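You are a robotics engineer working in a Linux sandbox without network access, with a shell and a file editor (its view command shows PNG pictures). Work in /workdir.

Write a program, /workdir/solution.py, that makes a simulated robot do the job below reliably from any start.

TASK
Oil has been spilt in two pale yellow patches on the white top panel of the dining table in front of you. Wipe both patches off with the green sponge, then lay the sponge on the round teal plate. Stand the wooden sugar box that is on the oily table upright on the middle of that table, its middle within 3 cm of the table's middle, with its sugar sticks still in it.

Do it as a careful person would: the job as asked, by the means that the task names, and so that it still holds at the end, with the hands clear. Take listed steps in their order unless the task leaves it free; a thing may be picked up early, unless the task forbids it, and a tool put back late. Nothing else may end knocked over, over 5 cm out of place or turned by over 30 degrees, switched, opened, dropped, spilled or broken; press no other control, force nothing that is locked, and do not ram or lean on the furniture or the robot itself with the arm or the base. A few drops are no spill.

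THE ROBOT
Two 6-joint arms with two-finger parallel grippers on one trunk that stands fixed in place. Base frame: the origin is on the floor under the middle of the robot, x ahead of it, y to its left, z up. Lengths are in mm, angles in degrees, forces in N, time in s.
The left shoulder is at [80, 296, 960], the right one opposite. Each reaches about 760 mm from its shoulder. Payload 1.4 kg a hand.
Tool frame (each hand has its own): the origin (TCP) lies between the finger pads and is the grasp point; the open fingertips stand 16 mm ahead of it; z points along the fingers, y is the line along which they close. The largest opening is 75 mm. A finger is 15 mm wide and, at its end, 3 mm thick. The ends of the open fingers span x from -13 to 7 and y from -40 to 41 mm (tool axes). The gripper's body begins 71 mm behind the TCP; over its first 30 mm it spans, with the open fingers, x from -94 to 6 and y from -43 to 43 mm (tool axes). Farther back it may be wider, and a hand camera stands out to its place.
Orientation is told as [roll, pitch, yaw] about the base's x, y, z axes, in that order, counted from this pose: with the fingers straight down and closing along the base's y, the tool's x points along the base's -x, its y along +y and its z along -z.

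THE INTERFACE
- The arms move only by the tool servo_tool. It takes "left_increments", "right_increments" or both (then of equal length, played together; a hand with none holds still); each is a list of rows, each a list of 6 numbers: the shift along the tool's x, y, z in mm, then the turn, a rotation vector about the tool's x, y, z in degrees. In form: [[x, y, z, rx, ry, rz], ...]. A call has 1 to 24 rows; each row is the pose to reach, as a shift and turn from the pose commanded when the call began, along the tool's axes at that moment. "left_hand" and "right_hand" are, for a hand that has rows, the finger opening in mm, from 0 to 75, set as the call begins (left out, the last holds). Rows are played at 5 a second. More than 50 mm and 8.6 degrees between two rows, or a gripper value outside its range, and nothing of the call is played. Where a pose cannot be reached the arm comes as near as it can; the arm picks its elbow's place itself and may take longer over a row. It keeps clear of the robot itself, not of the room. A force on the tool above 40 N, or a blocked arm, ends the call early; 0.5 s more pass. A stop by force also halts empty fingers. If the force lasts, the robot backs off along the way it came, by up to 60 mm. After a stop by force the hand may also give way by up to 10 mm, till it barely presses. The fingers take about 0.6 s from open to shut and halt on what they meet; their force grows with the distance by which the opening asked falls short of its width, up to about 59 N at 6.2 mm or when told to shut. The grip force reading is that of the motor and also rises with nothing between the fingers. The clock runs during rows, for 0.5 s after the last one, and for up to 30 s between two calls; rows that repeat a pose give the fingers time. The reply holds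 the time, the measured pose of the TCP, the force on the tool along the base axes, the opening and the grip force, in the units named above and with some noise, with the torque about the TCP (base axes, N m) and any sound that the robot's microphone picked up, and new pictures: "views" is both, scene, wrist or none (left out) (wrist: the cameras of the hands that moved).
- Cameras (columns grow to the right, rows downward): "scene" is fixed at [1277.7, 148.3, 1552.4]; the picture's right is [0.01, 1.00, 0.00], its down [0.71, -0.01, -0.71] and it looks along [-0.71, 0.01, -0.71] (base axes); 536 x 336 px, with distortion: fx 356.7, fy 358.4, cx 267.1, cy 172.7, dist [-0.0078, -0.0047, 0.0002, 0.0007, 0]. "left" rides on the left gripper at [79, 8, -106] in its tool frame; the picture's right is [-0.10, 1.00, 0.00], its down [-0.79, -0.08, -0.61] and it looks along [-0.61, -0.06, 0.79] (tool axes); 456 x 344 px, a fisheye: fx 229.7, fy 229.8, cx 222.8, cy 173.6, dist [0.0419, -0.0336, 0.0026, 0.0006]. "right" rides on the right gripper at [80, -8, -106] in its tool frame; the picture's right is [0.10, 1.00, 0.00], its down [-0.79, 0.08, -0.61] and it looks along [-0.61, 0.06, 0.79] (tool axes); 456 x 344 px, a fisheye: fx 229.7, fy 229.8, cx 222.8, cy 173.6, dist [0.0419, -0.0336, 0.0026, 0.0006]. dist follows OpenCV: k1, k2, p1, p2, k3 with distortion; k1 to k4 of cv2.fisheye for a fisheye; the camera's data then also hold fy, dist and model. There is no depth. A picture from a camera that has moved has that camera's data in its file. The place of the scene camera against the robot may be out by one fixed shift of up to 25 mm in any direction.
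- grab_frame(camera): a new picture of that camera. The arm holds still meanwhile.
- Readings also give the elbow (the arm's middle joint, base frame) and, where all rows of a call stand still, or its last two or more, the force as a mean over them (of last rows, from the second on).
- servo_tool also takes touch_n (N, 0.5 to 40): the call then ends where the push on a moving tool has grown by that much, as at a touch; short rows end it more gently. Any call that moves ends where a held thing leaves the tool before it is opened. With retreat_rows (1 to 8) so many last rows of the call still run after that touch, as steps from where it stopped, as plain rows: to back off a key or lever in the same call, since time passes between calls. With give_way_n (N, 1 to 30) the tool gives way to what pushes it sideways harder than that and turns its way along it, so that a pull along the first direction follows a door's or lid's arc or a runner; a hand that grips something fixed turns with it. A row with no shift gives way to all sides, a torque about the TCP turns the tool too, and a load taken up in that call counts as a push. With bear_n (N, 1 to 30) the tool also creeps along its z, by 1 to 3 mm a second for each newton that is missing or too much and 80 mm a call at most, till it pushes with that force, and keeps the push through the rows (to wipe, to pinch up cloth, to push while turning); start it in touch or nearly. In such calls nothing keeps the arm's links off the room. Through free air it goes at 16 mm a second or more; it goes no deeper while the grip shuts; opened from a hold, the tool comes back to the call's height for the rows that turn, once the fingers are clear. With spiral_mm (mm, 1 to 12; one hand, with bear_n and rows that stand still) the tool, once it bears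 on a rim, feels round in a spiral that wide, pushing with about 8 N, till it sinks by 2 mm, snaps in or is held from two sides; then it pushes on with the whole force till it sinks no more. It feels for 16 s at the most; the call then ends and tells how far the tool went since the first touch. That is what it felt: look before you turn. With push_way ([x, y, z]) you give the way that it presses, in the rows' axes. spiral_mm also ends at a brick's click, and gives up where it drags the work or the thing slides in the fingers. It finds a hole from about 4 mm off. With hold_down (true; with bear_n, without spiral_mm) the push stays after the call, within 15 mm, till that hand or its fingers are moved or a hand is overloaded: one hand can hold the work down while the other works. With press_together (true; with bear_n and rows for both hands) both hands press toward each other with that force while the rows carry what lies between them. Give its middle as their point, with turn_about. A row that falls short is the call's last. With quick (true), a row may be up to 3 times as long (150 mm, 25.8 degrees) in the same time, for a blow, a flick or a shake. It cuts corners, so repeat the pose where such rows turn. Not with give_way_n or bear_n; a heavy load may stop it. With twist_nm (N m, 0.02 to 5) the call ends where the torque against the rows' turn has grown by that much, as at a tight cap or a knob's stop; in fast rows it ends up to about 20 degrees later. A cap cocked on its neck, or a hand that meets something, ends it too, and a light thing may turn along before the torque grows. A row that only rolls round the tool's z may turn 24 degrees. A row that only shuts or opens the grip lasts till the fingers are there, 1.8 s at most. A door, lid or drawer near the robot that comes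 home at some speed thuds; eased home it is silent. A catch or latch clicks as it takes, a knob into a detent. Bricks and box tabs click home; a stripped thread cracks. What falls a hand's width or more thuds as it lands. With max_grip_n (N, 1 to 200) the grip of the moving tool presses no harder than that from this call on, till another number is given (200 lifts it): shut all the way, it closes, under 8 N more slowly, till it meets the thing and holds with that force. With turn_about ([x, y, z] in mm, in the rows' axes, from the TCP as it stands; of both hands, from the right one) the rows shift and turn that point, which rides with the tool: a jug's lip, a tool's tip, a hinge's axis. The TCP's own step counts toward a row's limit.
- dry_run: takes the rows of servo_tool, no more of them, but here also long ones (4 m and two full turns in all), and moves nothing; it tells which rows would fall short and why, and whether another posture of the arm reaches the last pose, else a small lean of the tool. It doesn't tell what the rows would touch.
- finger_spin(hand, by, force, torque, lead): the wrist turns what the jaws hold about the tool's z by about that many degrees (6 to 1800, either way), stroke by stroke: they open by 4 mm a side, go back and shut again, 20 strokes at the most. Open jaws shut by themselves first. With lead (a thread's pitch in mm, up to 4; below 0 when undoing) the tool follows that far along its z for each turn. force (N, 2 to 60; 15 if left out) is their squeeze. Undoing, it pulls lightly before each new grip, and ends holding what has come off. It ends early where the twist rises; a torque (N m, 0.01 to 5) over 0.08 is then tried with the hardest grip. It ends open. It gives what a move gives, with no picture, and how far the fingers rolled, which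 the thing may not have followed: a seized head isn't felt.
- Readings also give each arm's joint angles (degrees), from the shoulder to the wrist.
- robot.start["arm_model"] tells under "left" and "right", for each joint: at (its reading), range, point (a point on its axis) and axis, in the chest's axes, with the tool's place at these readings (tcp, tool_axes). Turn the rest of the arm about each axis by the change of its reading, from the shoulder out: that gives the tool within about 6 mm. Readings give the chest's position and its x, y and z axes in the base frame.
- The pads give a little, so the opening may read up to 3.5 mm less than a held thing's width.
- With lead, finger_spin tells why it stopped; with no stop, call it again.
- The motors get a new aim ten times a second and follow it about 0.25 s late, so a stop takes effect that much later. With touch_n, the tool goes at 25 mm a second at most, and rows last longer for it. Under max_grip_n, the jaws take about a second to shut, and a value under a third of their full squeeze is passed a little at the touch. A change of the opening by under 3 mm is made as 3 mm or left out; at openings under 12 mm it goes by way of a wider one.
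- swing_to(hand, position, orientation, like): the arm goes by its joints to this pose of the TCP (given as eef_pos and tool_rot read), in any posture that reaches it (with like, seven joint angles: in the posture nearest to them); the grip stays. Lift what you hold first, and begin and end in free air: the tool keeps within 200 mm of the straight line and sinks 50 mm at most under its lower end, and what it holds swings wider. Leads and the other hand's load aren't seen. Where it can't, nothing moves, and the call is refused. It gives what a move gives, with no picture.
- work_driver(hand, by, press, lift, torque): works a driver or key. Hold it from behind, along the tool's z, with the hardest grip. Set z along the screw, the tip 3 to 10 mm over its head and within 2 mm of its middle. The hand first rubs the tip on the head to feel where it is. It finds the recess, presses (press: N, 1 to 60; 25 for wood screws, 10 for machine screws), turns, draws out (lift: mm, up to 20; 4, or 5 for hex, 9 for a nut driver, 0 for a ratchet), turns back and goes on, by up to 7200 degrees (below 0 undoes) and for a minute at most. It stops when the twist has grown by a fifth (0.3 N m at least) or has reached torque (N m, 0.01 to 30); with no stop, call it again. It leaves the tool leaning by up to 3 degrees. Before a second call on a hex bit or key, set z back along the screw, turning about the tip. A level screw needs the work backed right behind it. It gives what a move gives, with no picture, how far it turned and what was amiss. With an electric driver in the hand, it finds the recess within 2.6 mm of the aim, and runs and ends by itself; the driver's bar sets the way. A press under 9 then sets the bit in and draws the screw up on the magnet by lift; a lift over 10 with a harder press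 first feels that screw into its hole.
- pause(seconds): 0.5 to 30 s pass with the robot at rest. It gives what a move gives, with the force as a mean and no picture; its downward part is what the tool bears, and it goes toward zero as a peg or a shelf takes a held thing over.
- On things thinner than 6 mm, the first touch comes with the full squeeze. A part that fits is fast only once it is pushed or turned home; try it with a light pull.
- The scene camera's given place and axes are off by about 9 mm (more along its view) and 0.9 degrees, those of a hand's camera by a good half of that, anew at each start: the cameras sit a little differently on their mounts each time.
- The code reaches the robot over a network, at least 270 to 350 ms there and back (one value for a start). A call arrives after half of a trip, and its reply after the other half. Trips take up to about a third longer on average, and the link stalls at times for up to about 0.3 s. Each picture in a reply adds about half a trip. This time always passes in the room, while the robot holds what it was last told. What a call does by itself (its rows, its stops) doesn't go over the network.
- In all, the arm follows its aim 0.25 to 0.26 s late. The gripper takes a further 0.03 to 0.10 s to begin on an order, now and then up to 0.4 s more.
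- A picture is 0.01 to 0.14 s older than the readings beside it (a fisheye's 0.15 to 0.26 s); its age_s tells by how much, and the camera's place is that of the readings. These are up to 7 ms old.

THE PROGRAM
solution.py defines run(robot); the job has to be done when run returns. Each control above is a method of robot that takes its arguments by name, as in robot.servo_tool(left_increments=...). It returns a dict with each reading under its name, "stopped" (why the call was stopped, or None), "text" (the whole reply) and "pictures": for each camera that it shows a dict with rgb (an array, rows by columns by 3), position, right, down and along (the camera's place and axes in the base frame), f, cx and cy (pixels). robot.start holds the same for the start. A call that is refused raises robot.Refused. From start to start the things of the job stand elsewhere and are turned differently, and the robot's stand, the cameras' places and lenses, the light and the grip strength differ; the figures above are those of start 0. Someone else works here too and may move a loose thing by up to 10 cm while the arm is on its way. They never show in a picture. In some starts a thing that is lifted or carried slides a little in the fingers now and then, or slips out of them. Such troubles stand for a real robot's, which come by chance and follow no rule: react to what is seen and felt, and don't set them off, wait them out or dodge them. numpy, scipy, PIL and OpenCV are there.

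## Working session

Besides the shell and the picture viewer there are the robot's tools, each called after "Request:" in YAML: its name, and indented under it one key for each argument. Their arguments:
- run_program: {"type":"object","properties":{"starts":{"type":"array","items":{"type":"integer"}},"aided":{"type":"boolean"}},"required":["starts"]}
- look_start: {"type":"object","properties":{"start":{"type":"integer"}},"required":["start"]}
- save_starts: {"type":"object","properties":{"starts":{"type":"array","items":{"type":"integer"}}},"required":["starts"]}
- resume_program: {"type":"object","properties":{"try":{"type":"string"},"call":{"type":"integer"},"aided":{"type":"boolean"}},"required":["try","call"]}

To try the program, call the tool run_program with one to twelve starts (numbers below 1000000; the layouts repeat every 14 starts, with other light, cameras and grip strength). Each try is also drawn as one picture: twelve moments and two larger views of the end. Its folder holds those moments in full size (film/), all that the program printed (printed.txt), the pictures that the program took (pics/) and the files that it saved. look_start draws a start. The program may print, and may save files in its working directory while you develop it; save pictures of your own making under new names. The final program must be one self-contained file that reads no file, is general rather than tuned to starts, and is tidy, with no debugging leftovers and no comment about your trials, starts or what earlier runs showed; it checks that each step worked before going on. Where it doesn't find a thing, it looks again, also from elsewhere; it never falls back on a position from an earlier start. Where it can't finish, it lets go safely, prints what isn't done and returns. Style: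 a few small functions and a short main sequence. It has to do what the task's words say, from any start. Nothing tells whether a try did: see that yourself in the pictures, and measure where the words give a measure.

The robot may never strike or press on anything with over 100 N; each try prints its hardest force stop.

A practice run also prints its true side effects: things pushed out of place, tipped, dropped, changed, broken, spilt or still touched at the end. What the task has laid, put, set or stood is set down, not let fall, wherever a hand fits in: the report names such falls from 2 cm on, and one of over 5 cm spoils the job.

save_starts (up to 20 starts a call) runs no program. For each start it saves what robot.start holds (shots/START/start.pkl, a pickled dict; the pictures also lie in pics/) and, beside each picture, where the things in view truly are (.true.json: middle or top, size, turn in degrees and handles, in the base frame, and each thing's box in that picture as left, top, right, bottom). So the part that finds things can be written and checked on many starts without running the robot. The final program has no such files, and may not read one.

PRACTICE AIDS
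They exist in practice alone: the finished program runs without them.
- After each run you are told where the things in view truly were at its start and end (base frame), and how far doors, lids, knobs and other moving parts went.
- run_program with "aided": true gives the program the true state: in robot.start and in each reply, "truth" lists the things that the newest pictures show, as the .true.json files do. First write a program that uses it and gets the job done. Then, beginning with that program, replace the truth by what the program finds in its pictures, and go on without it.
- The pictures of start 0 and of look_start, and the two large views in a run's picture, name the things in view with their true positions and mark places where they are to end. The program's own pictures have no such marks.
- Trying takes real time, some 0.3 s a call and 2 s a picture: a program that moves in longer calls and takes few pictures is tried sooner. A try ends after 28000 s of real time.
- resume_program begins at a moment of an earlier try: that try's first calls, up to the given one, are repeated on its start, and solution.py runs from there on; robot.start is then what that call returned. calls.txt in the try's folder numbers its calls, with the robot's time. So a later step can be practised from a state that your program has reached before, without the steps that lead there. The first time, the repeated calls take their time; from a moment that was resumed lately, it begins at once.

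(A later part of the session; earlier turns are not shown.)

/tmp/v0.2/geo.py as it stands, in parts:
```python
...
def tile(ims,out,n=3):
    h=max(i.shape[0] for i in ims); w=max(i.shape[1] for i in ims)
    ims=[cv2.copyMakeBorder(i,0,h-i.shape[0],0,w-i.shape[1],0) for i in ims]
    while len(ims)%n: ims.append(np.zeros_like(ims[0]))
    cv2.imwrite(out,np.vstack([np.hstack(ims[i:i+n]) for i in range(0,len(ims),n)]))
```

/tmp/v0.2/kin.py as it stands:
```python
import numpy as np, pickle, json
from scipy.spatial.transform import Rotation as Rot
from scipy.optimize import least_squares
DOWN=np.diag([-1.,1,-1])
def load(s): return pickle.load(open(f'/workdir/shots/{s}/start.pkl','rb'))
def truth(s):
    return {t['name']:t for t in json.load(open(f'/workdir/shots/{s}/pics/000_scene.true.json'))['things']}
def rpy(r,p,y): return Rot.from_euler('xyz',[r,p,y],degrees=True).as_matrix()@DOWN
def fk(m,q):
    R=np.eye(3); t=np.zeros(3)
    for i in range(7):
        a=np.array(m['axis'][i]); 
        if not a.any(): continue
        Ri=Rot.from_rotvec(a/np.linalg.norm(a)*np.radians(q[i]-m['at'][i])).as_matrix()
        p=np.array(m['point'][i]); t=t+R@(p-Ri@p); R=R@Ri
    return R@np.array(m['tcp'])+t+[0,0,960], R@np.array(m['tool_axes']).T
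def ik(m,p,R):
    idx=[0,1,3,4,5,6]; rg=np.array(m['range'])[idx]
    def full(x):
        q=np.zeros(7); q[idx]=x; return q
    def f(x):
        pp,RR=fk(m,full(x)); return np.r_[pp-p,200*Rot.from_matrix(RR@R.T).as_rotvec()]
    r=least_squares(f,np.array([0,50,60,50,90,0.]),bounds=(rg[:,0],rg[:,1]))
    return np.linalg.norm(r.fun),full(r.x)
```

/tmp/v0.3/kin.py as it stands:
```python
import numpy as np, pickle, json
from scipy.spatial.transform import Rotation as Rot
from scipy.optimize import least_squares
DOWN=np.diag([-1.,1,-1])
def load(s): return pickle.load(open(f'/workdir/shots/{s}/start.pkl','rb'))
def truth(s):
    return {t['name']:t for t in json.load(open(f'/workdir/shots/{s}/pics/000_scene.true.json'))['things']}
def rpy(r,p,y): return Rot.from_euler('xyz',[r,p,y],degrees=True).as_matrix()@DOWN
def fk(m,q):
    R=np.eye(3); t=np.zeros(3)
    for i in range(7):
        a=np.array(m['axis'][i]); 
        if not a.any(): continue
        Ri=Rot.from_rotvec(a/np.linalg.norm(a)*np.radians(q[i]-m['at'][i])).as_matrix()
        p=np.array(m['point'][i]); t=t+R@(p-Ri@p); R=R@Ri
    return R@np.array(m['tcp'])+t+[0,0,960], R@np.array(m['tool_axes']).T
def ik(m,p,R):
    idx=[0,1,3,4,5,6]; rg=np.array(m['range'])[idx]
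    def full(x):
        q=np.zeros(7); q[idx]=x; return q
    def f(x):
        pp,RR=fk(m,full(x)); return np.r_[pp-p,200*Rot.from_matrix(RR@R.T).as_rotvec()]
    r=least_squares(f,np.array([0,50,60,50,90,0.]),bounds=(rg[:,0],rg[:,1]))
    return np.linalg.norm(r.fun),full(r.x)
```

```bash
cd /workdir/dev; ls ../runs/018_start151/pics/*.png | sed 's/.*\///' | tr '\n' ' '; python - <<'EOF'
import glob,cv2,numpy as np
from geo import tile
fs=sorted(glob.glob('../runs/018_start151/pics/*_scene.png'))
print(len(fs))
ims=[]
for f in fs[:42]:
    im=cv2.imread(f); im=cv2.resize(im,None,fx=.5,fy=.5,interpolation=cv2.INTER_AREA); cv2.putText(im,f.split('/')[-1][:3],(2,14),0,.5,(0,0,255),2); ims.append(im)
tile(ims,'z.png',6)
EOF
sed -n 100,260p ../runs/018_start151/calls.txt | tr '\n' ';'
```

```text
000_left.png 000_right.png 000_scene.png 001_scene.png 002_scene.png 006_right.png 006_scene.png 007_scene.png 009_right.png 009_scene.png 011_right.png 011_scene.png 035_scene.png 037_right.png 037_scene.png 038_scene.png 040_right.png 040_scene.png 042_right.png 042_scene.png 065_scene.png 067_right.png 067_scene.png 068_scene.png 070_right.png 070_scene.png 072_right.png 072_scene.png 095_scene.png 097_right.png 097_scene.png 098_scene.png 100_right.png 100_scene.png 102_right.png 102_scene.png 122_scene.png 124_right.png 124_scene.png 125_scene.png 127_right.png 127_scene.png 129_right.png 129_scene.png 150_scene.png 152_right.png 152_scene.png 153_scene.png 155_right.png 155_scene.png 157_right.png 157_scene.png 174_scene.png 175_scene.png 177_right.png 177_scene.png 180_left.png 180_scene.png 183_right.png 183_scene.png 186_left.png 186_scene.png 188_scene.png 189_scene.png 191_right.png 191_scene.png 194_left.png 194_scene.png 197_right.png 197_scene.png 200_left.png 200_scene.png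 202_scene.png 203_scene.png 205_right.png 205_scene.png 208_left.png 208_scene.png 211_right.png 211_scene.png 214_left.png 214_scene.png 216_scene.png 217_scene.png 219_right.png 219_scene.png 222_left.png 222_scene.png 225_right.png 225_scene.png 228_left.png 228_scene.png 230_scene.png 231_scene.png 233_right.png 233_scene.png 236_left.png 236_scene.png 239_right.png 239_scene.png 242_left.png 242_scene.png 244_scene.png 245_scene.png 247_right.png 247_scene.png 250_left.png 250_scene.png 253_right.png 253_scene.png 256_left.png 256_scene.png 258_scene.png 259_scene.png 261_right.png 261_scene.png 264_left.png 264_scene.png 267_right.png 267_scene.png 270_left.png 270_scene.png 272_scene.png 274_right.png 274_scene.png 277_left.png 277_scene.png 280_left.png 280_scene.png 283_left.png 283_scene.png 303_scene.png 305_right.png 305_scene.png 308_left.png 308_scene.png 310_left.png 310_scene.png 331_scene.png 333_right.png 333_scene.png 85
100 192.2 s servo_tool;101 194.6 s servo_tool;102 197.1 s servo_tool;103 198.5 s servo_tool;104 201.7 s servo_tool;105 202.0 s grab_frame;106 206.1 s servo_tool;107 207.2 s servo_tool;108 208.7 s grab_frame;109 210.5 s servo_tool;110 211.6 s servo_tool;111 215.0 s servo_tool;112 216.0 s servo_tool;113 218.6 s servo_tool;114 219.7 s servo_tool;115 220.9 s servo_tool;116 222.0 s servo_tool;117 223.6 s servo_tool;118 225.0 s servo_tool;119 230.7 s servo_tool;120 232.2 s servo_tool;121 233.4 s servo_tool;122 234.7 s servo_tool;123 235.8 s servo_tool;124 236.8 s servo_tool;125 238.3 s servo_tool;126 241.1 s servo_tool;127 243.4 s servo_tool;128 245.8 s servo_tool;129 247.3 s servo_tool;130 250.5 s servo_tool;131 250.9 s grab_frame;132 255.0 s servo_tool;133 256.1 s servo_tool;134 257.5 s grab_frame;135 259.3 s servo_tool;136 260.4 s servo_tool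;137 264.0 s servo_tool;138 265.1 s servo_tool;139 267.6 s servo_tool;140 269.0 s servo_tool;141 270.7 s servo_tool;142 272.2 s servo_tool;143 278.3 s servo_tool;144 280.3 s servo_tool;145 281.6 s servo_tool;146 282.6 s servo_tool;147 284.2 s servo_tool;148 287.1 s servo_tool;149 289.4 s servo_tool;150 292.0 s servo_tool;151 293.8 s servo_tool;152 296.8 s servo_tool;153 297.2 s grab_frame;154 298.2 s grab_frame;155 301.7 s servo_tool;156 302.8 s servo_tool;157 306.1 s servo_tool;158 308.6 s servo_tool;159 309.7 s servo_tool;160 312.8 s servo_tool;161 315.6 s servo_tool;162 316.8 s servo_tool;163 320.2 s servo_tool;164 323.2 s servo_tool;165 324.3 s servo_tool;166 327.6 s servo_tool;167 328.0 s grab_frame;168 329.0 s grab_frame;169 332.4 s servo_tool;170 333.5 s servo_tool;171 337.0 s servo_tool;172 339.6 s servo_tool;173 340.7 s servo_tool;174 343.8 s servo_tool;175 346.6 s servo_tool;176 347.7 s servo_tool;177 351.4 s servo_tool;178 354.1 s servo_tool;179 355.2 s servo_tool;180 358.4 s servo_tool;181 358.7 s grab_frame;182 359.7 s grab_frame;183 363.0 s servo_tool;184 364.1 s servo_tool;185 367.5 s servo_tool;186 370.0 s servo_tool;187 371.1 s servo_tool;188 374.1 s servo_tool;189 377.1 s servo_tool;190 378.2 s servo_tool;191 381.7 s servo_tool;192 384.4 s servo_tool;193 385.7 s servo_tool;194 388.9 s servo_tool;195 389.3 s grab_frame;196 390.3 s grab_frame;197 393.5 s servo_tool;198 394.6 s servo_tool;199 398.0 s servo_tool;200 400.6 s servo_tool;201 401.7 s servo_tool;202 404.9 s servo_tool;203 408.0 s servo_tool;204 409.2 s servo_tool;205 412.6 s servo_tool;206 415.3 s servo_tool;207 416.4 s servo_tool;208 419.6 s servo_tool;209 419.9 s grab_frame;210 420.9 s grab_frame;211 424.3 s servo_tool;212 425.4 s servo_tool;213 428.9 s servo_tool;214 431.4 s servo_tool;215 432.5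 s servo_tool;216 435.6 s servo_tool;217 438.5 s servo_tool;218 439.6 s servo_tool;219 443.1 s servo_tool;220 445.9 s servo_tool;221 447.0 s servo_tool;222 450.2 s servo_tool;223 450.6 s grab_frame;224 451.6 s grab_frame;225 454.9 s servo_tool;226 456.0 s servo_tool;227 459.4 s servo_tool;228 461.9 s servo_tool;229 463.0 s servo_tool;230 466.1 s servo_tool;231 469.0 s servo_tool;232 470.1 s servo_tool;233 473.8 s servo_tool;234 476.4 s servo_tool;235 477.5 s servo_tool;236 480.8 s servo_tool;237 481.3 s grab_frame;238 482.3 s grab_frame;239 485.6 s servo_tool;240 486.8 s servo_tool;241 490.2 s servo_tool;242 492.7 s servo_tool;243 493.9 s servo_tool;244 497.0 s servo_tool;245 499.9 s servo_tool;246 500.9 s servo_tool;247 504.5 s servo_tool;248 507.4 s servo_tool;249 508.4 s servo_tool;250 511.6 s servo_tool;251 511.9 s grab_frame;252 515.2 s servo_tool;253 516.3 s servo_tool;254 519.7 s servo_tool;255 522.2 s servo_tool;256 523.3 s servo_tool;257 526.4 s servo_tool;258 529.6 s servo_tool;259 530.8 s servo_tool;260 533.8 s servo_tool;
```

View /workdir/dev/z.png

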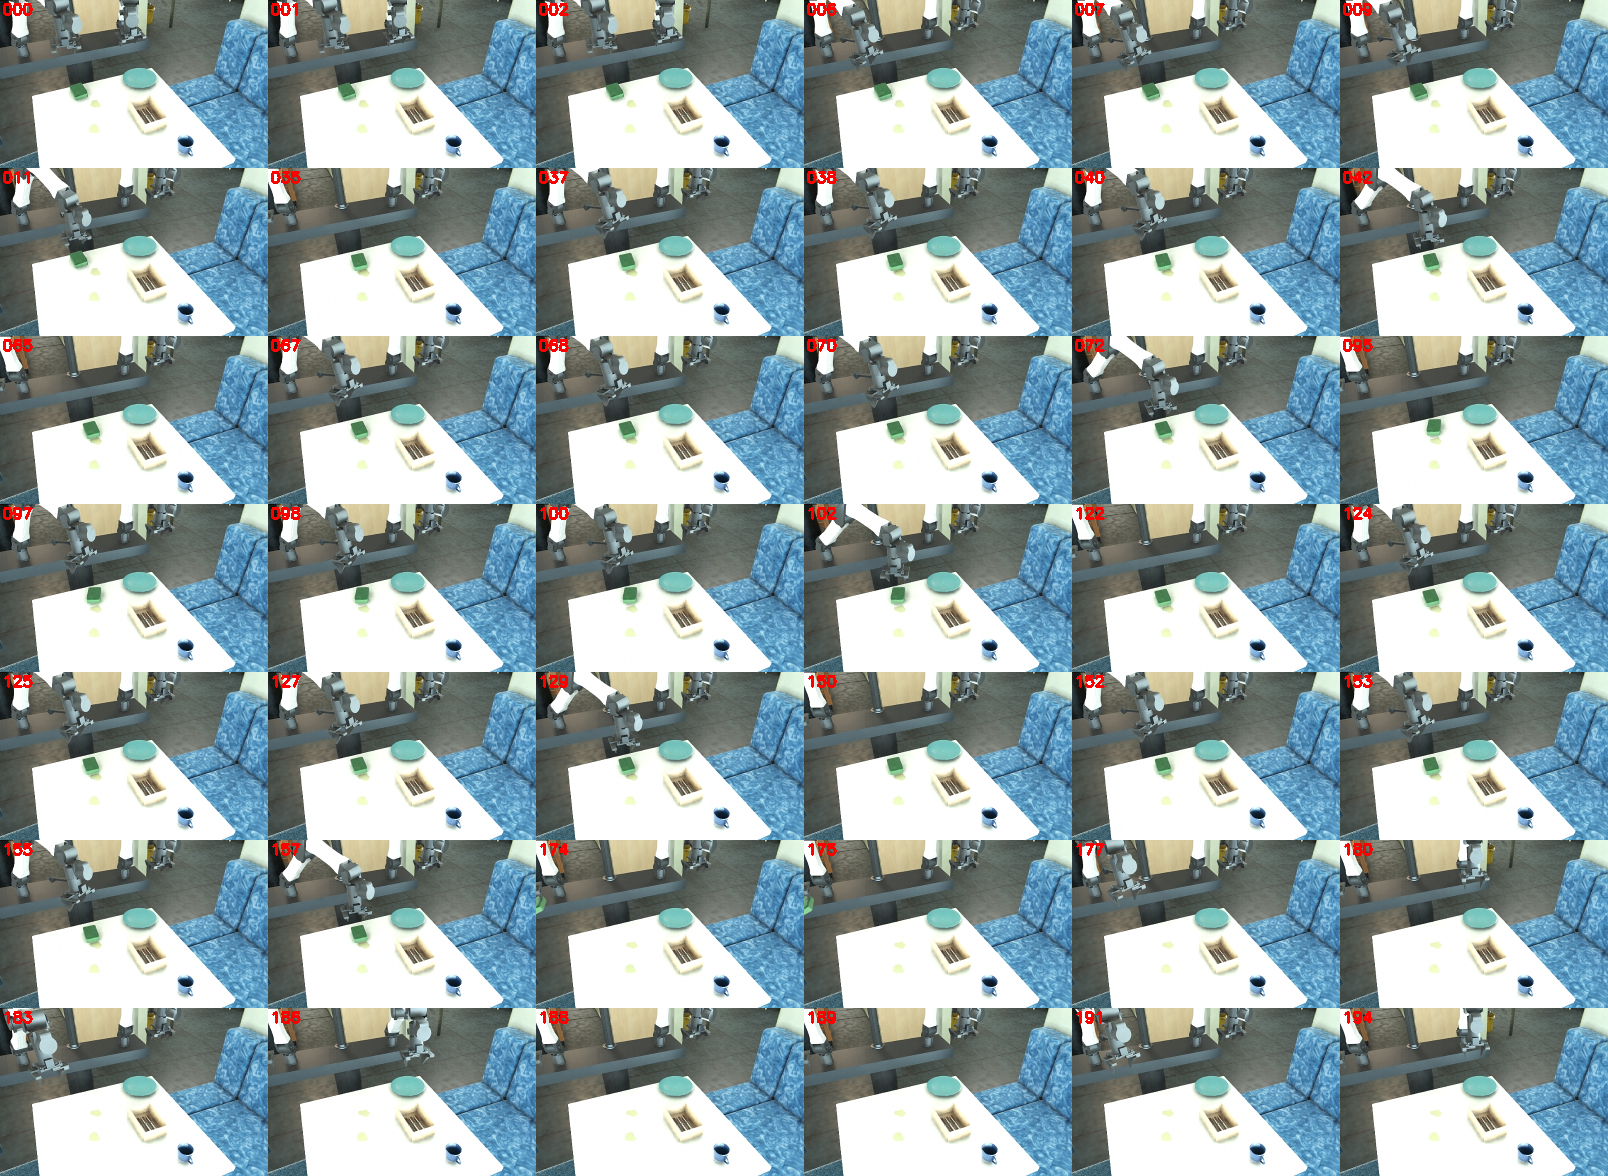

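```bash
cd /workdir/dev; python - <<'EOF'
import glob,cv2,numpy as np
from geo import tile
R='../runs/018_start151/'
ims=[cv2.imread(R+'pics/'+f+'.png') for f in ('152_right','155_right','157_right','174_scene','175_scene','177_right')]
ims+=[cv2.resize(cv2.imread(R+'film/02_297s.png'),(536,336))]
tile(ims,'z.png',3)
EOF
cat ../runs/018_start151/pics/157_right.json; echo;  cat ../runs/018_start151/pics/129_right.json
```

```text
{"position": [315.0, -26.1, 953.2], "right": [-0.104, 0.9945, -0.0108], "down": [0.727, 0.0834, 0.6816], "along": [0.6788, 0.063, -0.7317], "f": 229.7, "cx": 222.8, "cy": 173.6, "fy": 229.8, "dist": [0.0419, -0.0336, 0.0026, 0.0006], "model": "fisheye", "age_s": 0.174}
{"position": [312.8, -26.2, 955.5], "right": [-0.12, 0.9928, -0.0048], "down": [0.7281, 0.0913, 0.6794], "along": [0.6749, 0.078, -0.7338], "f": 229.7, "cx": 222.8, "cy": 173.6, "fy": 229.8, "dist": [0.0419, -0.0336, 0.0026, 0.0006], "model": "fisheye", "age_s": 0.164}
```

View /workdir/dev/z.png

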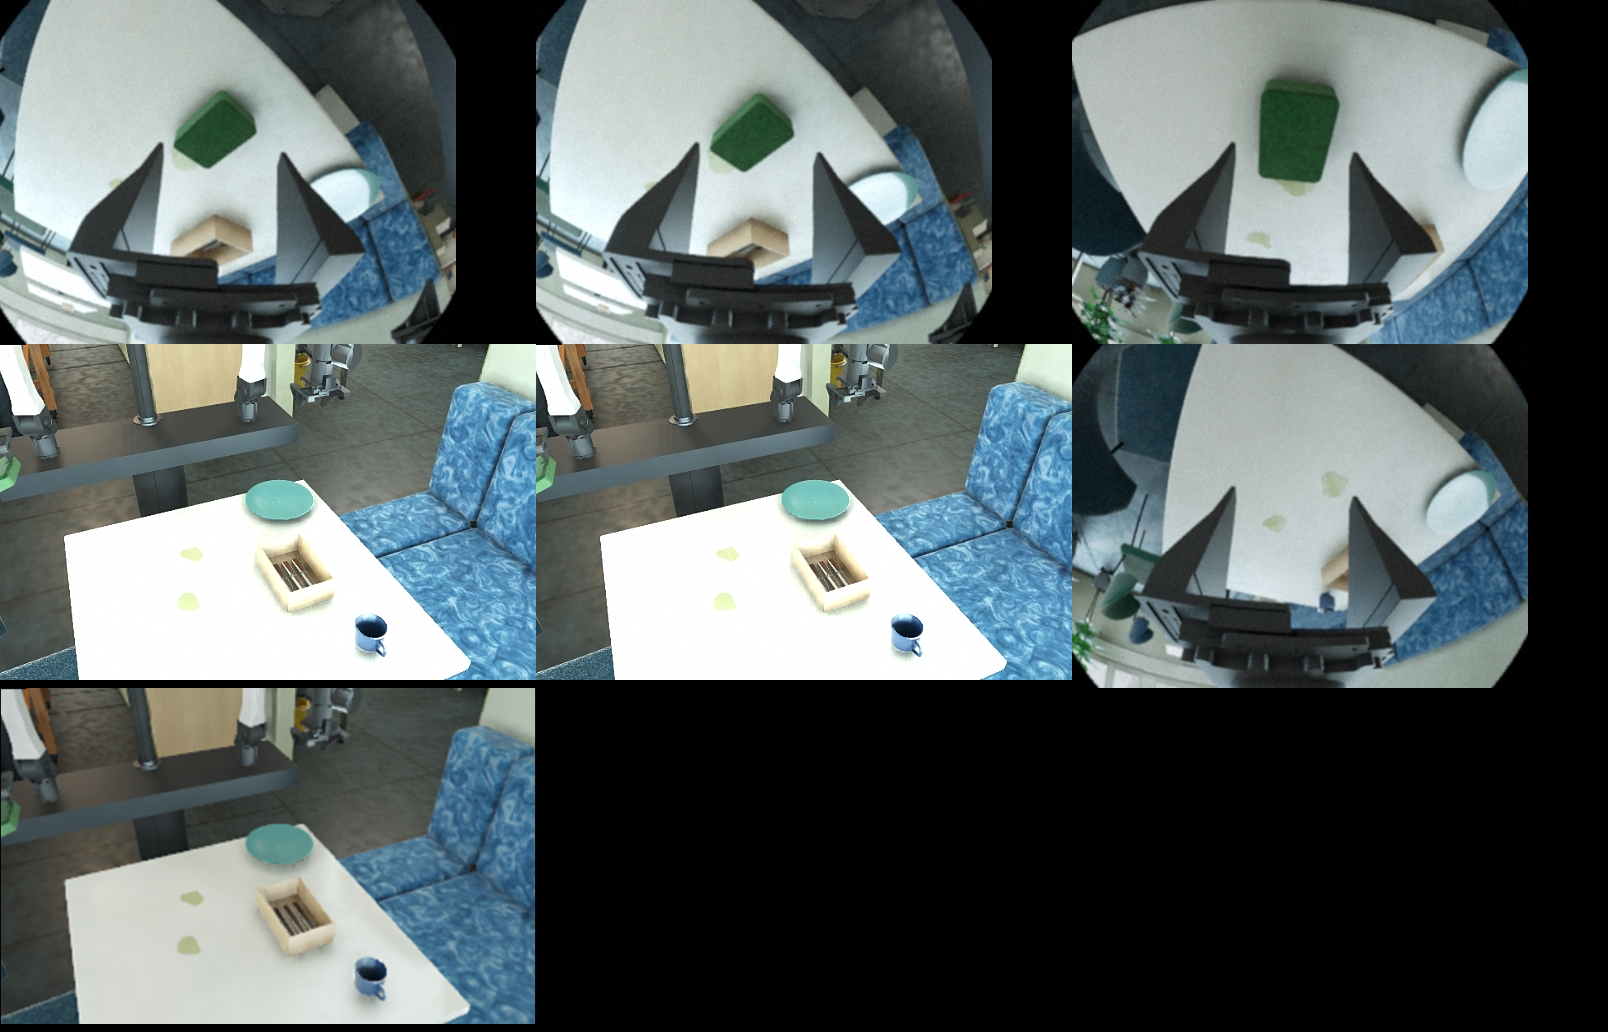

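```bash
cd /workdir; cat > solution.py <<'EOF'
import numpy as np
def run(robot):
    print(robot.start["text"])
    r = robot.grab_frame(camera="right")
    r = robot.grab_frame(camera="scene")
    r = robot.pause(seconds=1)
    print(r["text"])
    r = robot.grab_frame(camera="right")
EOF
```

```text
(no output)
```

Request:
resume_program:
  try: "018_start151"
  call: 149
  aided: true

```text
start 151: the program ran to its end; ended at 293 s after 4 calls; force stops 0; side effects: none; picture: runs/020_start151/film.png
truly, at the start (base frame, mm): sponge middle [388.0, -77.0, 766.0]; teal plate middle [395.0, 261.0, 758.0], turned -14.0 degrees; wooden sugar box middle [674.0, 167.0, 777.0], turned 0.0 degrees; first dining table top [655.0, 40.0, 750.0], turned 0.0 degrees; sugar stick middle [674.0, 192.0, 759.0], turned 0.0 degrees; sugar stick middle [674.0, 167.0, 759.0], turned 0.0 degrees; sugar stick middle [674.0, 142.0, 759.0], turned 0.0 degrees
truly, at the end (base frame, mm): sponge middle [431.0, -26.0, 766.0]; teal plate middle [395.0, 261.0, 758.0], turned -14.0 degrees; wooden sugar box middle [674.0, 167.0, 777.0], turned 0.0 degrees; first dining table top [655.0, 40.0, 750.0], turned 0.0 degrees; sugar stick middle [674.0, 142.0, 759.0], turned 0.0 degrees; sugar stick middle [674.0, 167.0, 759.0], turned 0.0 degrees; sugar stick middle [674.0, 192.0, 759.0], turned 0.0 degrees
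clock: 289.4
left_eef_pos: [289.8, 401.1, 979.2]
left_tool_rot: [0.2, -0.1, 0.1]
left_contact_force: [-0.1, 0.3, -0.3]
left_mean force: [0.07, 0.16, -0.07]
left_ft_torque: [0.01, 0.03, 0.0]
left_finger_gap: 75.0
left_grip_force: 0.0
left_joint angles: [-20.2, 4.1, 0.0, 100.6, 75.1, 90.2, -20.1]
left_elbow: [96.0, 313.0, 1223.2]
right_eef_pos: [427.3, -13.8, 788.3]
right_tool_rot: [0.7, -6.1, 0.0]
right_contact_force: [0.0, 0.4, 1.8]
right_mean force: [-0.15, 0.41, 1.43]
right_ft_torque: [0.0, 0.05, 0.0]
right_finger_gap: 74.5
right_grip_force: 0.1
right_joint angles: [35.8, 55.7, 0.0, 65.8, 53.1, 93.0, 35.7]
right_elbow: [253.0, -160.9, 1108.9]
right joints allow a turn about the tool's z of: [80.0, -160.0]
chest position: [0.0, -0.0, 960.0]
chest axes: [[1.0, 0.0, 0.0], [0.0, 1.0, 0.0], [0.0, 0.0, 1.0]]
clock: 292.4
left_eef_pos: [289.8, 401.1, 979.2]
left_tool_rot: [0.2, -0.1, 0.1]
left_contact_force: [-0.8, 0.2, 0.5]
left_mean force: [0.18, 0.03, -0.08]
left_ft_torque: [0.06, 0.02, 0.01]
left_finger_gap: 75.0
left_grip_force: 0.0
left_joint angles: [-20.2, 4.1, 0.0, 100.6, 75.1, 90.2, -20.1]
left_elbow: [96.0, 313.0, 1223.2]
right_eef_pos: [427.2, -13.9, 788.1]
right_tool_rot: [0.7, -6.1, 0.0]
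right_contact_force: [0.0, 0.8, 1.2]
right_mean force: [0.09, 0.13, 1.17]
right_ft_torque: [-0.01, 0.04, 0.0]
right_finger_gap: 74.5
right_grip_force: 0.0
right_joint angles: [35.8, 55.7, 0.0, 65.8, 53.1, 93.0, 35.7]
right_elbow: [253.0, -160.9, 1108.9]
chest position: [0.0, -0.0, 960.0]
chest axes: [[1.0, 0.0, 0.0], [0.0, 1.0, 0.0], [0.0, 0.0, 1.0]]
```

```bash
cd /workdir/dev; cp prog.py ../solution.py; ls ../runs/020_start151/pics; python - <<'EOF'
import glob,cv2,numpy as np
from geo import tile
fs=sorted(glob.glob('../runs/020_start151/pics/*.png'))[-3:]
print(fs)
ims=[cv2.resize(cv2.imread(f),None,fx=1.6,fy=1.6,interpolation=cv2.INTER_CUBIC) for f in fs]
tile(ims,'z.png',2)
EOF
```

```text
185_right.json
185_right.png
186_scene.json
186_scene.png
188_right.json
188_right.png
['../runs/020_start151/pics/185_right.png', '../runs/020_start151/pics/186_scene.png', '../runs/020_start151/pics/188_right.png']
```

View /workdir/dev/z.png

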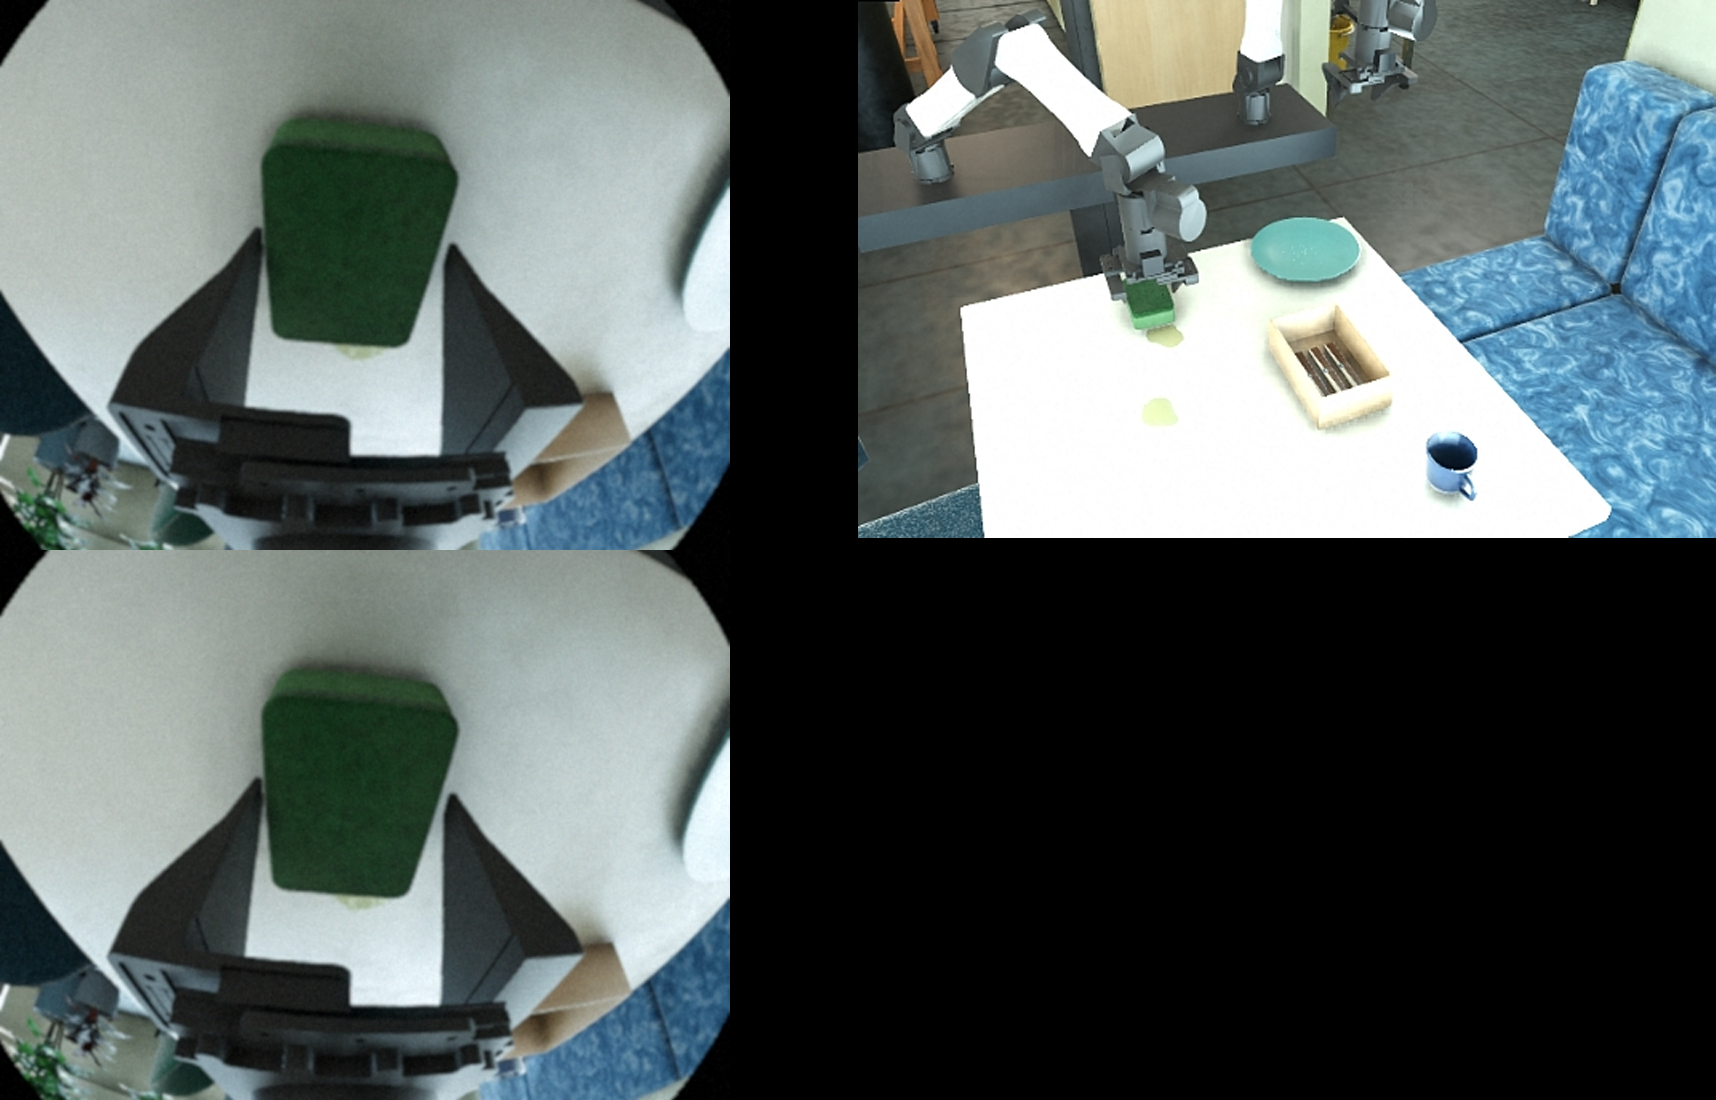

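```bash
cd /workdir; cat > solution.py <<'EOF'
import numpy as np
def run(robot):
    print(robot.start["text"])
    r = robot.grab_frame(camera="right")
    r = robot.grab_frame(camera="scene")
    r = robot.pause(seconds=3)
    print(r["text"])
    r = robot.grab_frame(camera="right")
EOF
```

```text
(no output)
```

Request:
resume_program:
  try: "018_start151"
  call: 150
  aided: true

```text
start 151: the program ran to its end; ended at 298 s after 4 calls; force stops 0; side effects: spare sponge is still touched; picture: runs/021_start151/film.png
truly, at the start (base frame, mm): sponge middle [388.0, -77.0, 766.0]; teal plate middle [395.0, 261.0, 758.0], turned -14.0 degrees; wooden sugar box middle [674.0, 167.0, 777.0], turned 0.0 degrees; first dining table top [655.0, 40.0, 750.0], turned 0.0 degrees; sugar stick middle [674.0, 192.0, 759.0], turned 0.0 degrees; sugar stick middle [674.0, 167.0, 759.0], turned 0.0 degrees; sugar stick middle [674.0, 142.0, 759.0], turned 0.0 degrees
truly, at the end (base frame, mm): sponge middle [417.0, -19.0, 803.0]; teal plate middle [395.0, 261.0, 758.0], turned -14.0 degrees; wooden sugar box middle [674.0, 167.0, 777.0], turned 0.0 degrees; first dining table top [655.0, 40.0, 750.0], turned 0.0 degrees; sugar stick middle [674.0, 142.0, 759.0], turned 0.0 degrees; sugar stick middle [674.0, 167.0, 759.0], turned 0.0 degrees; sugar stick middle [674.0, 192.0, 759.0], turned 0.0 degrees
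clock: 292.0
left_eef_pos: [289.8, 401.1, 979.2]
left_tool_rot: [0.2, -0.1, 0.1]
left_contact_force: [-0.2, 0.3, -0.3]
left_ft_torque: [0.01, 0.02, 0.01]
left_finger_gap: 75.0
left_grip_force: 0.1
left_joint angles: [-20.2, 4.1, 0.0, 100.6, 75.1, 90.2, -20.1]
left_elbow: [96.1, 313.0, 1223.0]
right_eef_pos: [405.0, -18.3, 843.8]
right_tool_rot: [-0.8, -3.8, 0.1]
right_contact_force: [-4.9, -3.8, -1.5]
right_ft_torque: [0.0, -0.05, -0.01]
right_finger_gap: 74.5
right_grip_force: 0.2
right_joint angles: [36.9, 49.6, 0.0, 64.4, 63.4, 92.9, 36.8]
right_elbow: [237.1, -167.1, 1131.1]
right joints allow a turn about the tool's z of: [80.0, -160.0]
chest position: [0.0, -0.0, 960.0]
chest axes: [[1.0, 0.0, 0.0], [0.0, 1.0, 0.0], [0.0, 0.0, 1.0]]
clock: 297.0
left_eef_pos: [289.8, 401.1, 979.2]
left_tool_rot: [0.2, -0.1, 0.1]
left_contact_force: [-0.2, -0.1, 0.5]
left_mean force: [0.11, -0.08, -0.04]
left_ft_torque: [-0.01, 0.01, 0.03]
left_finger_gap: 75.0
left_grip_force: 0.0
left_joint angles: [-20.2, 4.1, 0.0, 100.6, 75.1, 90.2, -20.1]
left_elbow: [96.1, 313.0, 1223.0]
right_eef_pos: [405.2, -17.3, 844.9]
right_tool_rot: [-0.7, -4.0, 0.2]
right_contact_force: [0.9, 1.0, -1.5]
right_mean force: [1.15, 0.42, -1.5]
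right_ft_torque: [0.02, -0.01, 0.04]
right_finger_gap: 74.5
right_grip_force: 0.0
right_joint angles: [37.0, 49.5, 0.0, 64.2, 63.5, 92.9, 36.8]
right_elbow: [236.0, -167.0, 1131.2]
chest position: [0.0, -0.0, 960.0]
chest axes: [[1.0, 0.0, 0.0], [0.0, 1.0, 0.0], [0.0, 0.0, 1.0]]
```

```bash
cd /workdir/dev; cp prog.py ../solution.py; python - <<'EOF'
import glob,cv2,numpy as np
from geo import tile
d=sorted(glob.glob('../runs/*_start151'))[-1]
fs=sorted(glob.glob(d+'/pics/*.png'))[-3:]
print(fs)
ims=[cv2.resize(cv2.imread(f),None,fx=1.6,fy=1.6,interpolation=cv2.INTER_CUBIC) for f in fs]
tile(ims,'z.png',2)
EOF
```

```text
['../runs/021_start151/pics/187_right.png', '../runs/021_start151/pics/188_scene.png', '../runs/021_start151/pics/190_right.png']
```

View /workdir/dev/z.png

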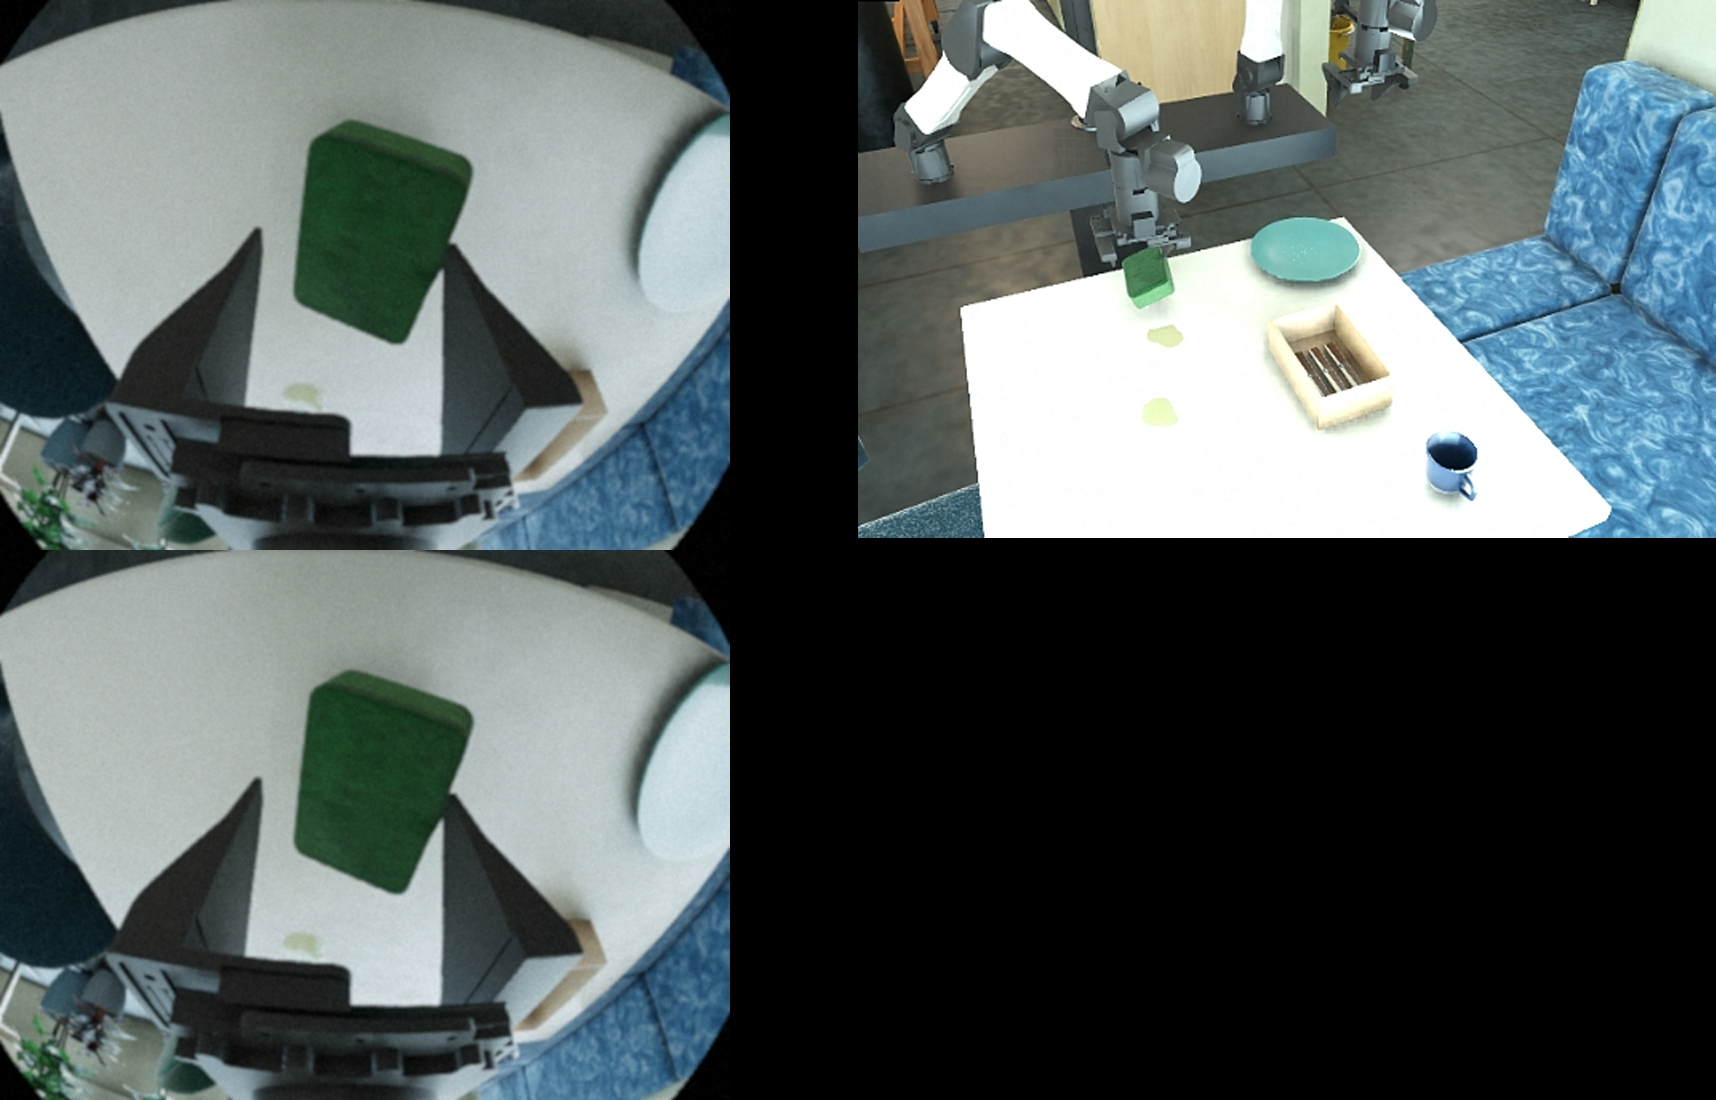

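```bash
cd /workdir; cat > solution.py <<'EOF'
import numpy as np
def run(robot):
    for i in range(8):
        r = robot.servo_tool(right_increments=[[0.8,0,-7]], views="both")
        s=[t for t in r["truth"] if t["name"]=="sponge"]
        print(r["right_eef_pos"], r["right_tool_rot"], r["right_finger_gap"], s and (s[0]["centre"], s[0]["corners"]))
EOF
```

```text
(no output)
```

Request:
resume_program:
  try: "018_start151"
  call: 149
  aided: true

```text
start 151: the program crashed; ended at 290 s after 1 calls; force stops 0; side effects: none; picture: runs/022_start151/film.png
truly, at the start (base frame, mm): sponge middle [388.0, -77.0, 766.0]; teal plate middle [395.0, 261.0, 758.0], turned -14.0 degrees; wooden sugar box middle [674.0, 167.0, 777.0], turned 0.0 degrees; first dining table top [655.0, 40.0, 750.0], turned 0.0 degrees; sugar stick middle [674.0, 192.0, 759.0], turned 0.0 degrees; sugar stick middle [674.0, 167.0, 759.0], turned 0.0 degrees; sugar stick middle [674.0, 142.0, 759.0], turned 0.0 degrees
truly, at the end (base frame, mm): sponge middle [431.0, -26.0, 766.0]; teal plate middle [395.0, 261.0, 758.0], turned -14.0 degrees; wooden sugar box middle [674.0, 167.0, 777.0], turned 0.0 degrees; first dining table top [655.0, 40.0, 750.0], turned 0.0 degrees; sugar stick middle [674.0, 142.0, 759.0], turned 0.0 degrees; sugar stick middle [674.0, 167.0, 759.0], turned 0.0 degrees; sugar stick middle [674.0, 192.0, 759.0], turned 0.0 degrees
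Traceback (most recent call last):
  File "solution.py", line 4, in run
    r = robot.servo_tool(right_increments=[[0.8,0,-7]], views="both")
Refused: a row must be a list of 6 entries
```

```bash
cd /workdir/dev; cp prog.py ../solution.py; python - <<'EOF'
import glob,cv2,numpy as np
from geo import tile
d=sorted(glob.glob('../runs/*_start151'))[-1]
fs=sorted(glob.glob(d+'/pics/*right.png'))[-8:]
print(fs)
ims=[cv2.resize(cv2.imread(f)[50:250,120:330],None,fx=1.8,fy=1.8,interpolation=cv2.INTER_CUBIC) for f in fs]
tile(ims,'z.png',4)
EOF
```

```text
[]Traceback (most recent call last):
  File "<stdin>", line 7, in <module>
  File "/workdir/dev/geo.py", line 38, in tile
    h=max(i.shape[0] for i in ims); w=max(i.shape[1] for i in ims)
ValueError: max() iterable argument is empty
```

View /workdir/dev/z.png

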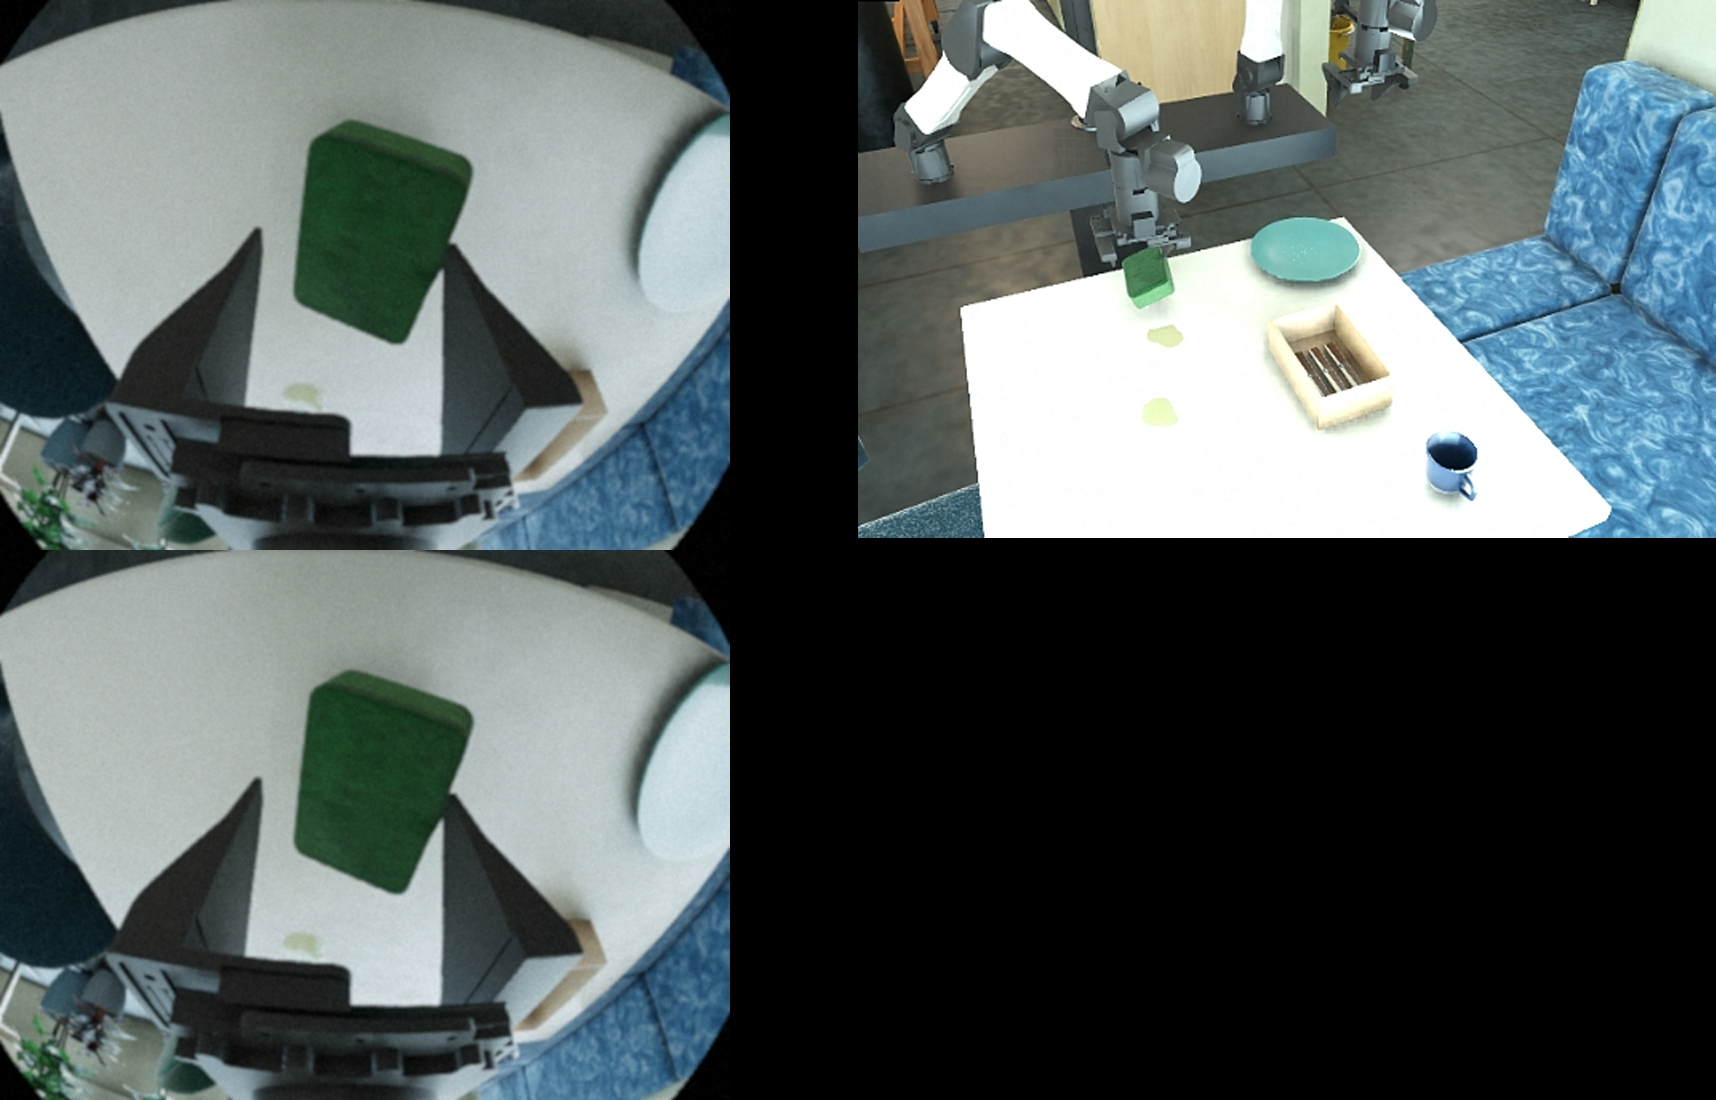

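```bash
cd /workdir; cat > solution.py <<'EOF'
import numpy as np
def run(robot):
    for i in range(8):
        r = robot.servo_tool(right_increments=[[2.2,0,-7,0,0,0]], views="both")
        s=[t for t in r["truth"] if t["name"]=="sponge"]
        print(r["right_eef_pos"], r["right_tool_rot"], r["right_finger_gap"], s and (s[0]["centre"], s[0]["corners"]))
EOF
```

```text
(no output)
```

Request:
resume_program:
  try: "018_start151"
  call: 149
  aided: true

```text
start 151: the program ran to its end; ended at 301 s after 8 calls; force stops 0; side effects: none; picture: runs/023_start151/film.png
truly, at the start (base frame, mm): sponge middle [388.0, -77.0, 766.0]; teal plate middle [395.0, 261.0, 758.0], turned -14.0 degrees; wooden sugar box middle [674.0, 167.0, 777.0], turned 0.0 degrees; first dining table top [655.0, 40.0, 750.0], turned 0.0 degrees; sugar stick middle [674.0, 192.0, 759.0], turned 0.0 degrees; sugar stick middle [674.0, 167.0, 759.0], turned 0.0 degrees; sugar stick middle [674.0, 142.0, 759.0], turned 0.0 degrees
truly, at the end (base frame, mm): sponge middle [431.0, -26.0, 766.0]; teal plate middle [395.0, 261.0, 758.0], turned -14.0 degrees; wooden sugar box middle [674.0, 167.0, 777.0], turned 0.0 degrees; first dining table top [655.0, 40.0, 750.0], turned 0.0 degrees; sugar stick middle [674.0, 142.0, 759.0], turned 0.0 degrees; sugar stick middle [674.0, 167.0, 759.0], turned 0.0 degrees; sugar stick middle [674.0, 192.0, 759.0], turned 0.0 degrees
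[421.6, -16.5, 784.0] [0.1, -5.2, 0.2] 74.5 ([431.0, -26.0, 766.0], [[388.0, 7.0, 753.0], [385.0, -53.0, 753.0], [474.0, -58.0, 753.0], [477.0, 2.0, 753.0]])
[419.7, -17.3, 788.2] [0.1, -5.2, 0.2] 74.5 ([431.0, -26.0, 766.0], [[388.0, 7.0, 753.0], [385.0, -53.0, 753.0], [474.0, -58.0, 753.0], [477.0, 2.0, 753.0]])
[418.6, -17.1, 795.6] [0.3, -5.5, 0.2] 74.5 ([431.0, -26.0, 766.0], [[388.0, 7.0, 753.0], [385.0, -53.0, 753.0], [474.0, -58.0, 753.0], [477.0, 2.0, 753.0]])
[415.3, -18.1, 803.3] [0.2, -5.4, 0.3] 74.5 ([431.0, -26.0, 766.0], [[388.0, 7.0, 753.0], [385.0, -53.0, 753.0], [474.0, -58.0, 753.0], [477.0, 2.0, 753.0]])
[412.3, -17.5, 808.9] [0.1, -5.2, 0.3] 74.5 ([431.0, -26.0, 766.0], [[388.0, 7.0, 753.0], [385.0, -53.0, 753.0], [474.0, -58.0, 753.0], [477.0, 2.0, 753.0]])
[410.1, -17.0, 816.4] [0.3, -5.4, 0.2] 74.5 ([431.0, -26.0, 766.0], [[388.0, 7.0, 753.0], [385.0, -53.0, 753.0], [474.0, -58.0, 753.0], [477.0, 2.0, 753.0]])
[407.1, -17.2, 823.7] [0.2, -5.3, 0.2] 74.5 ([431.0, -26.0, 766.0], [[388.0, 7.0, 753.0], [385.0, -53.0, 753.0], [474.0, -58.0, 753.0], [477.0, 2.0, 753.0]])
[404.7, -16.6, 831.1] [0.3, -5.4, 0.3] 74.5 ([431.0, -26.0, 766.0], [[388.0, 7.0, 753.0], [385.0, -53.0, 753.0], [474.0, -58.0, 753.0], [477.0, 2.0, 753.0]])
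```

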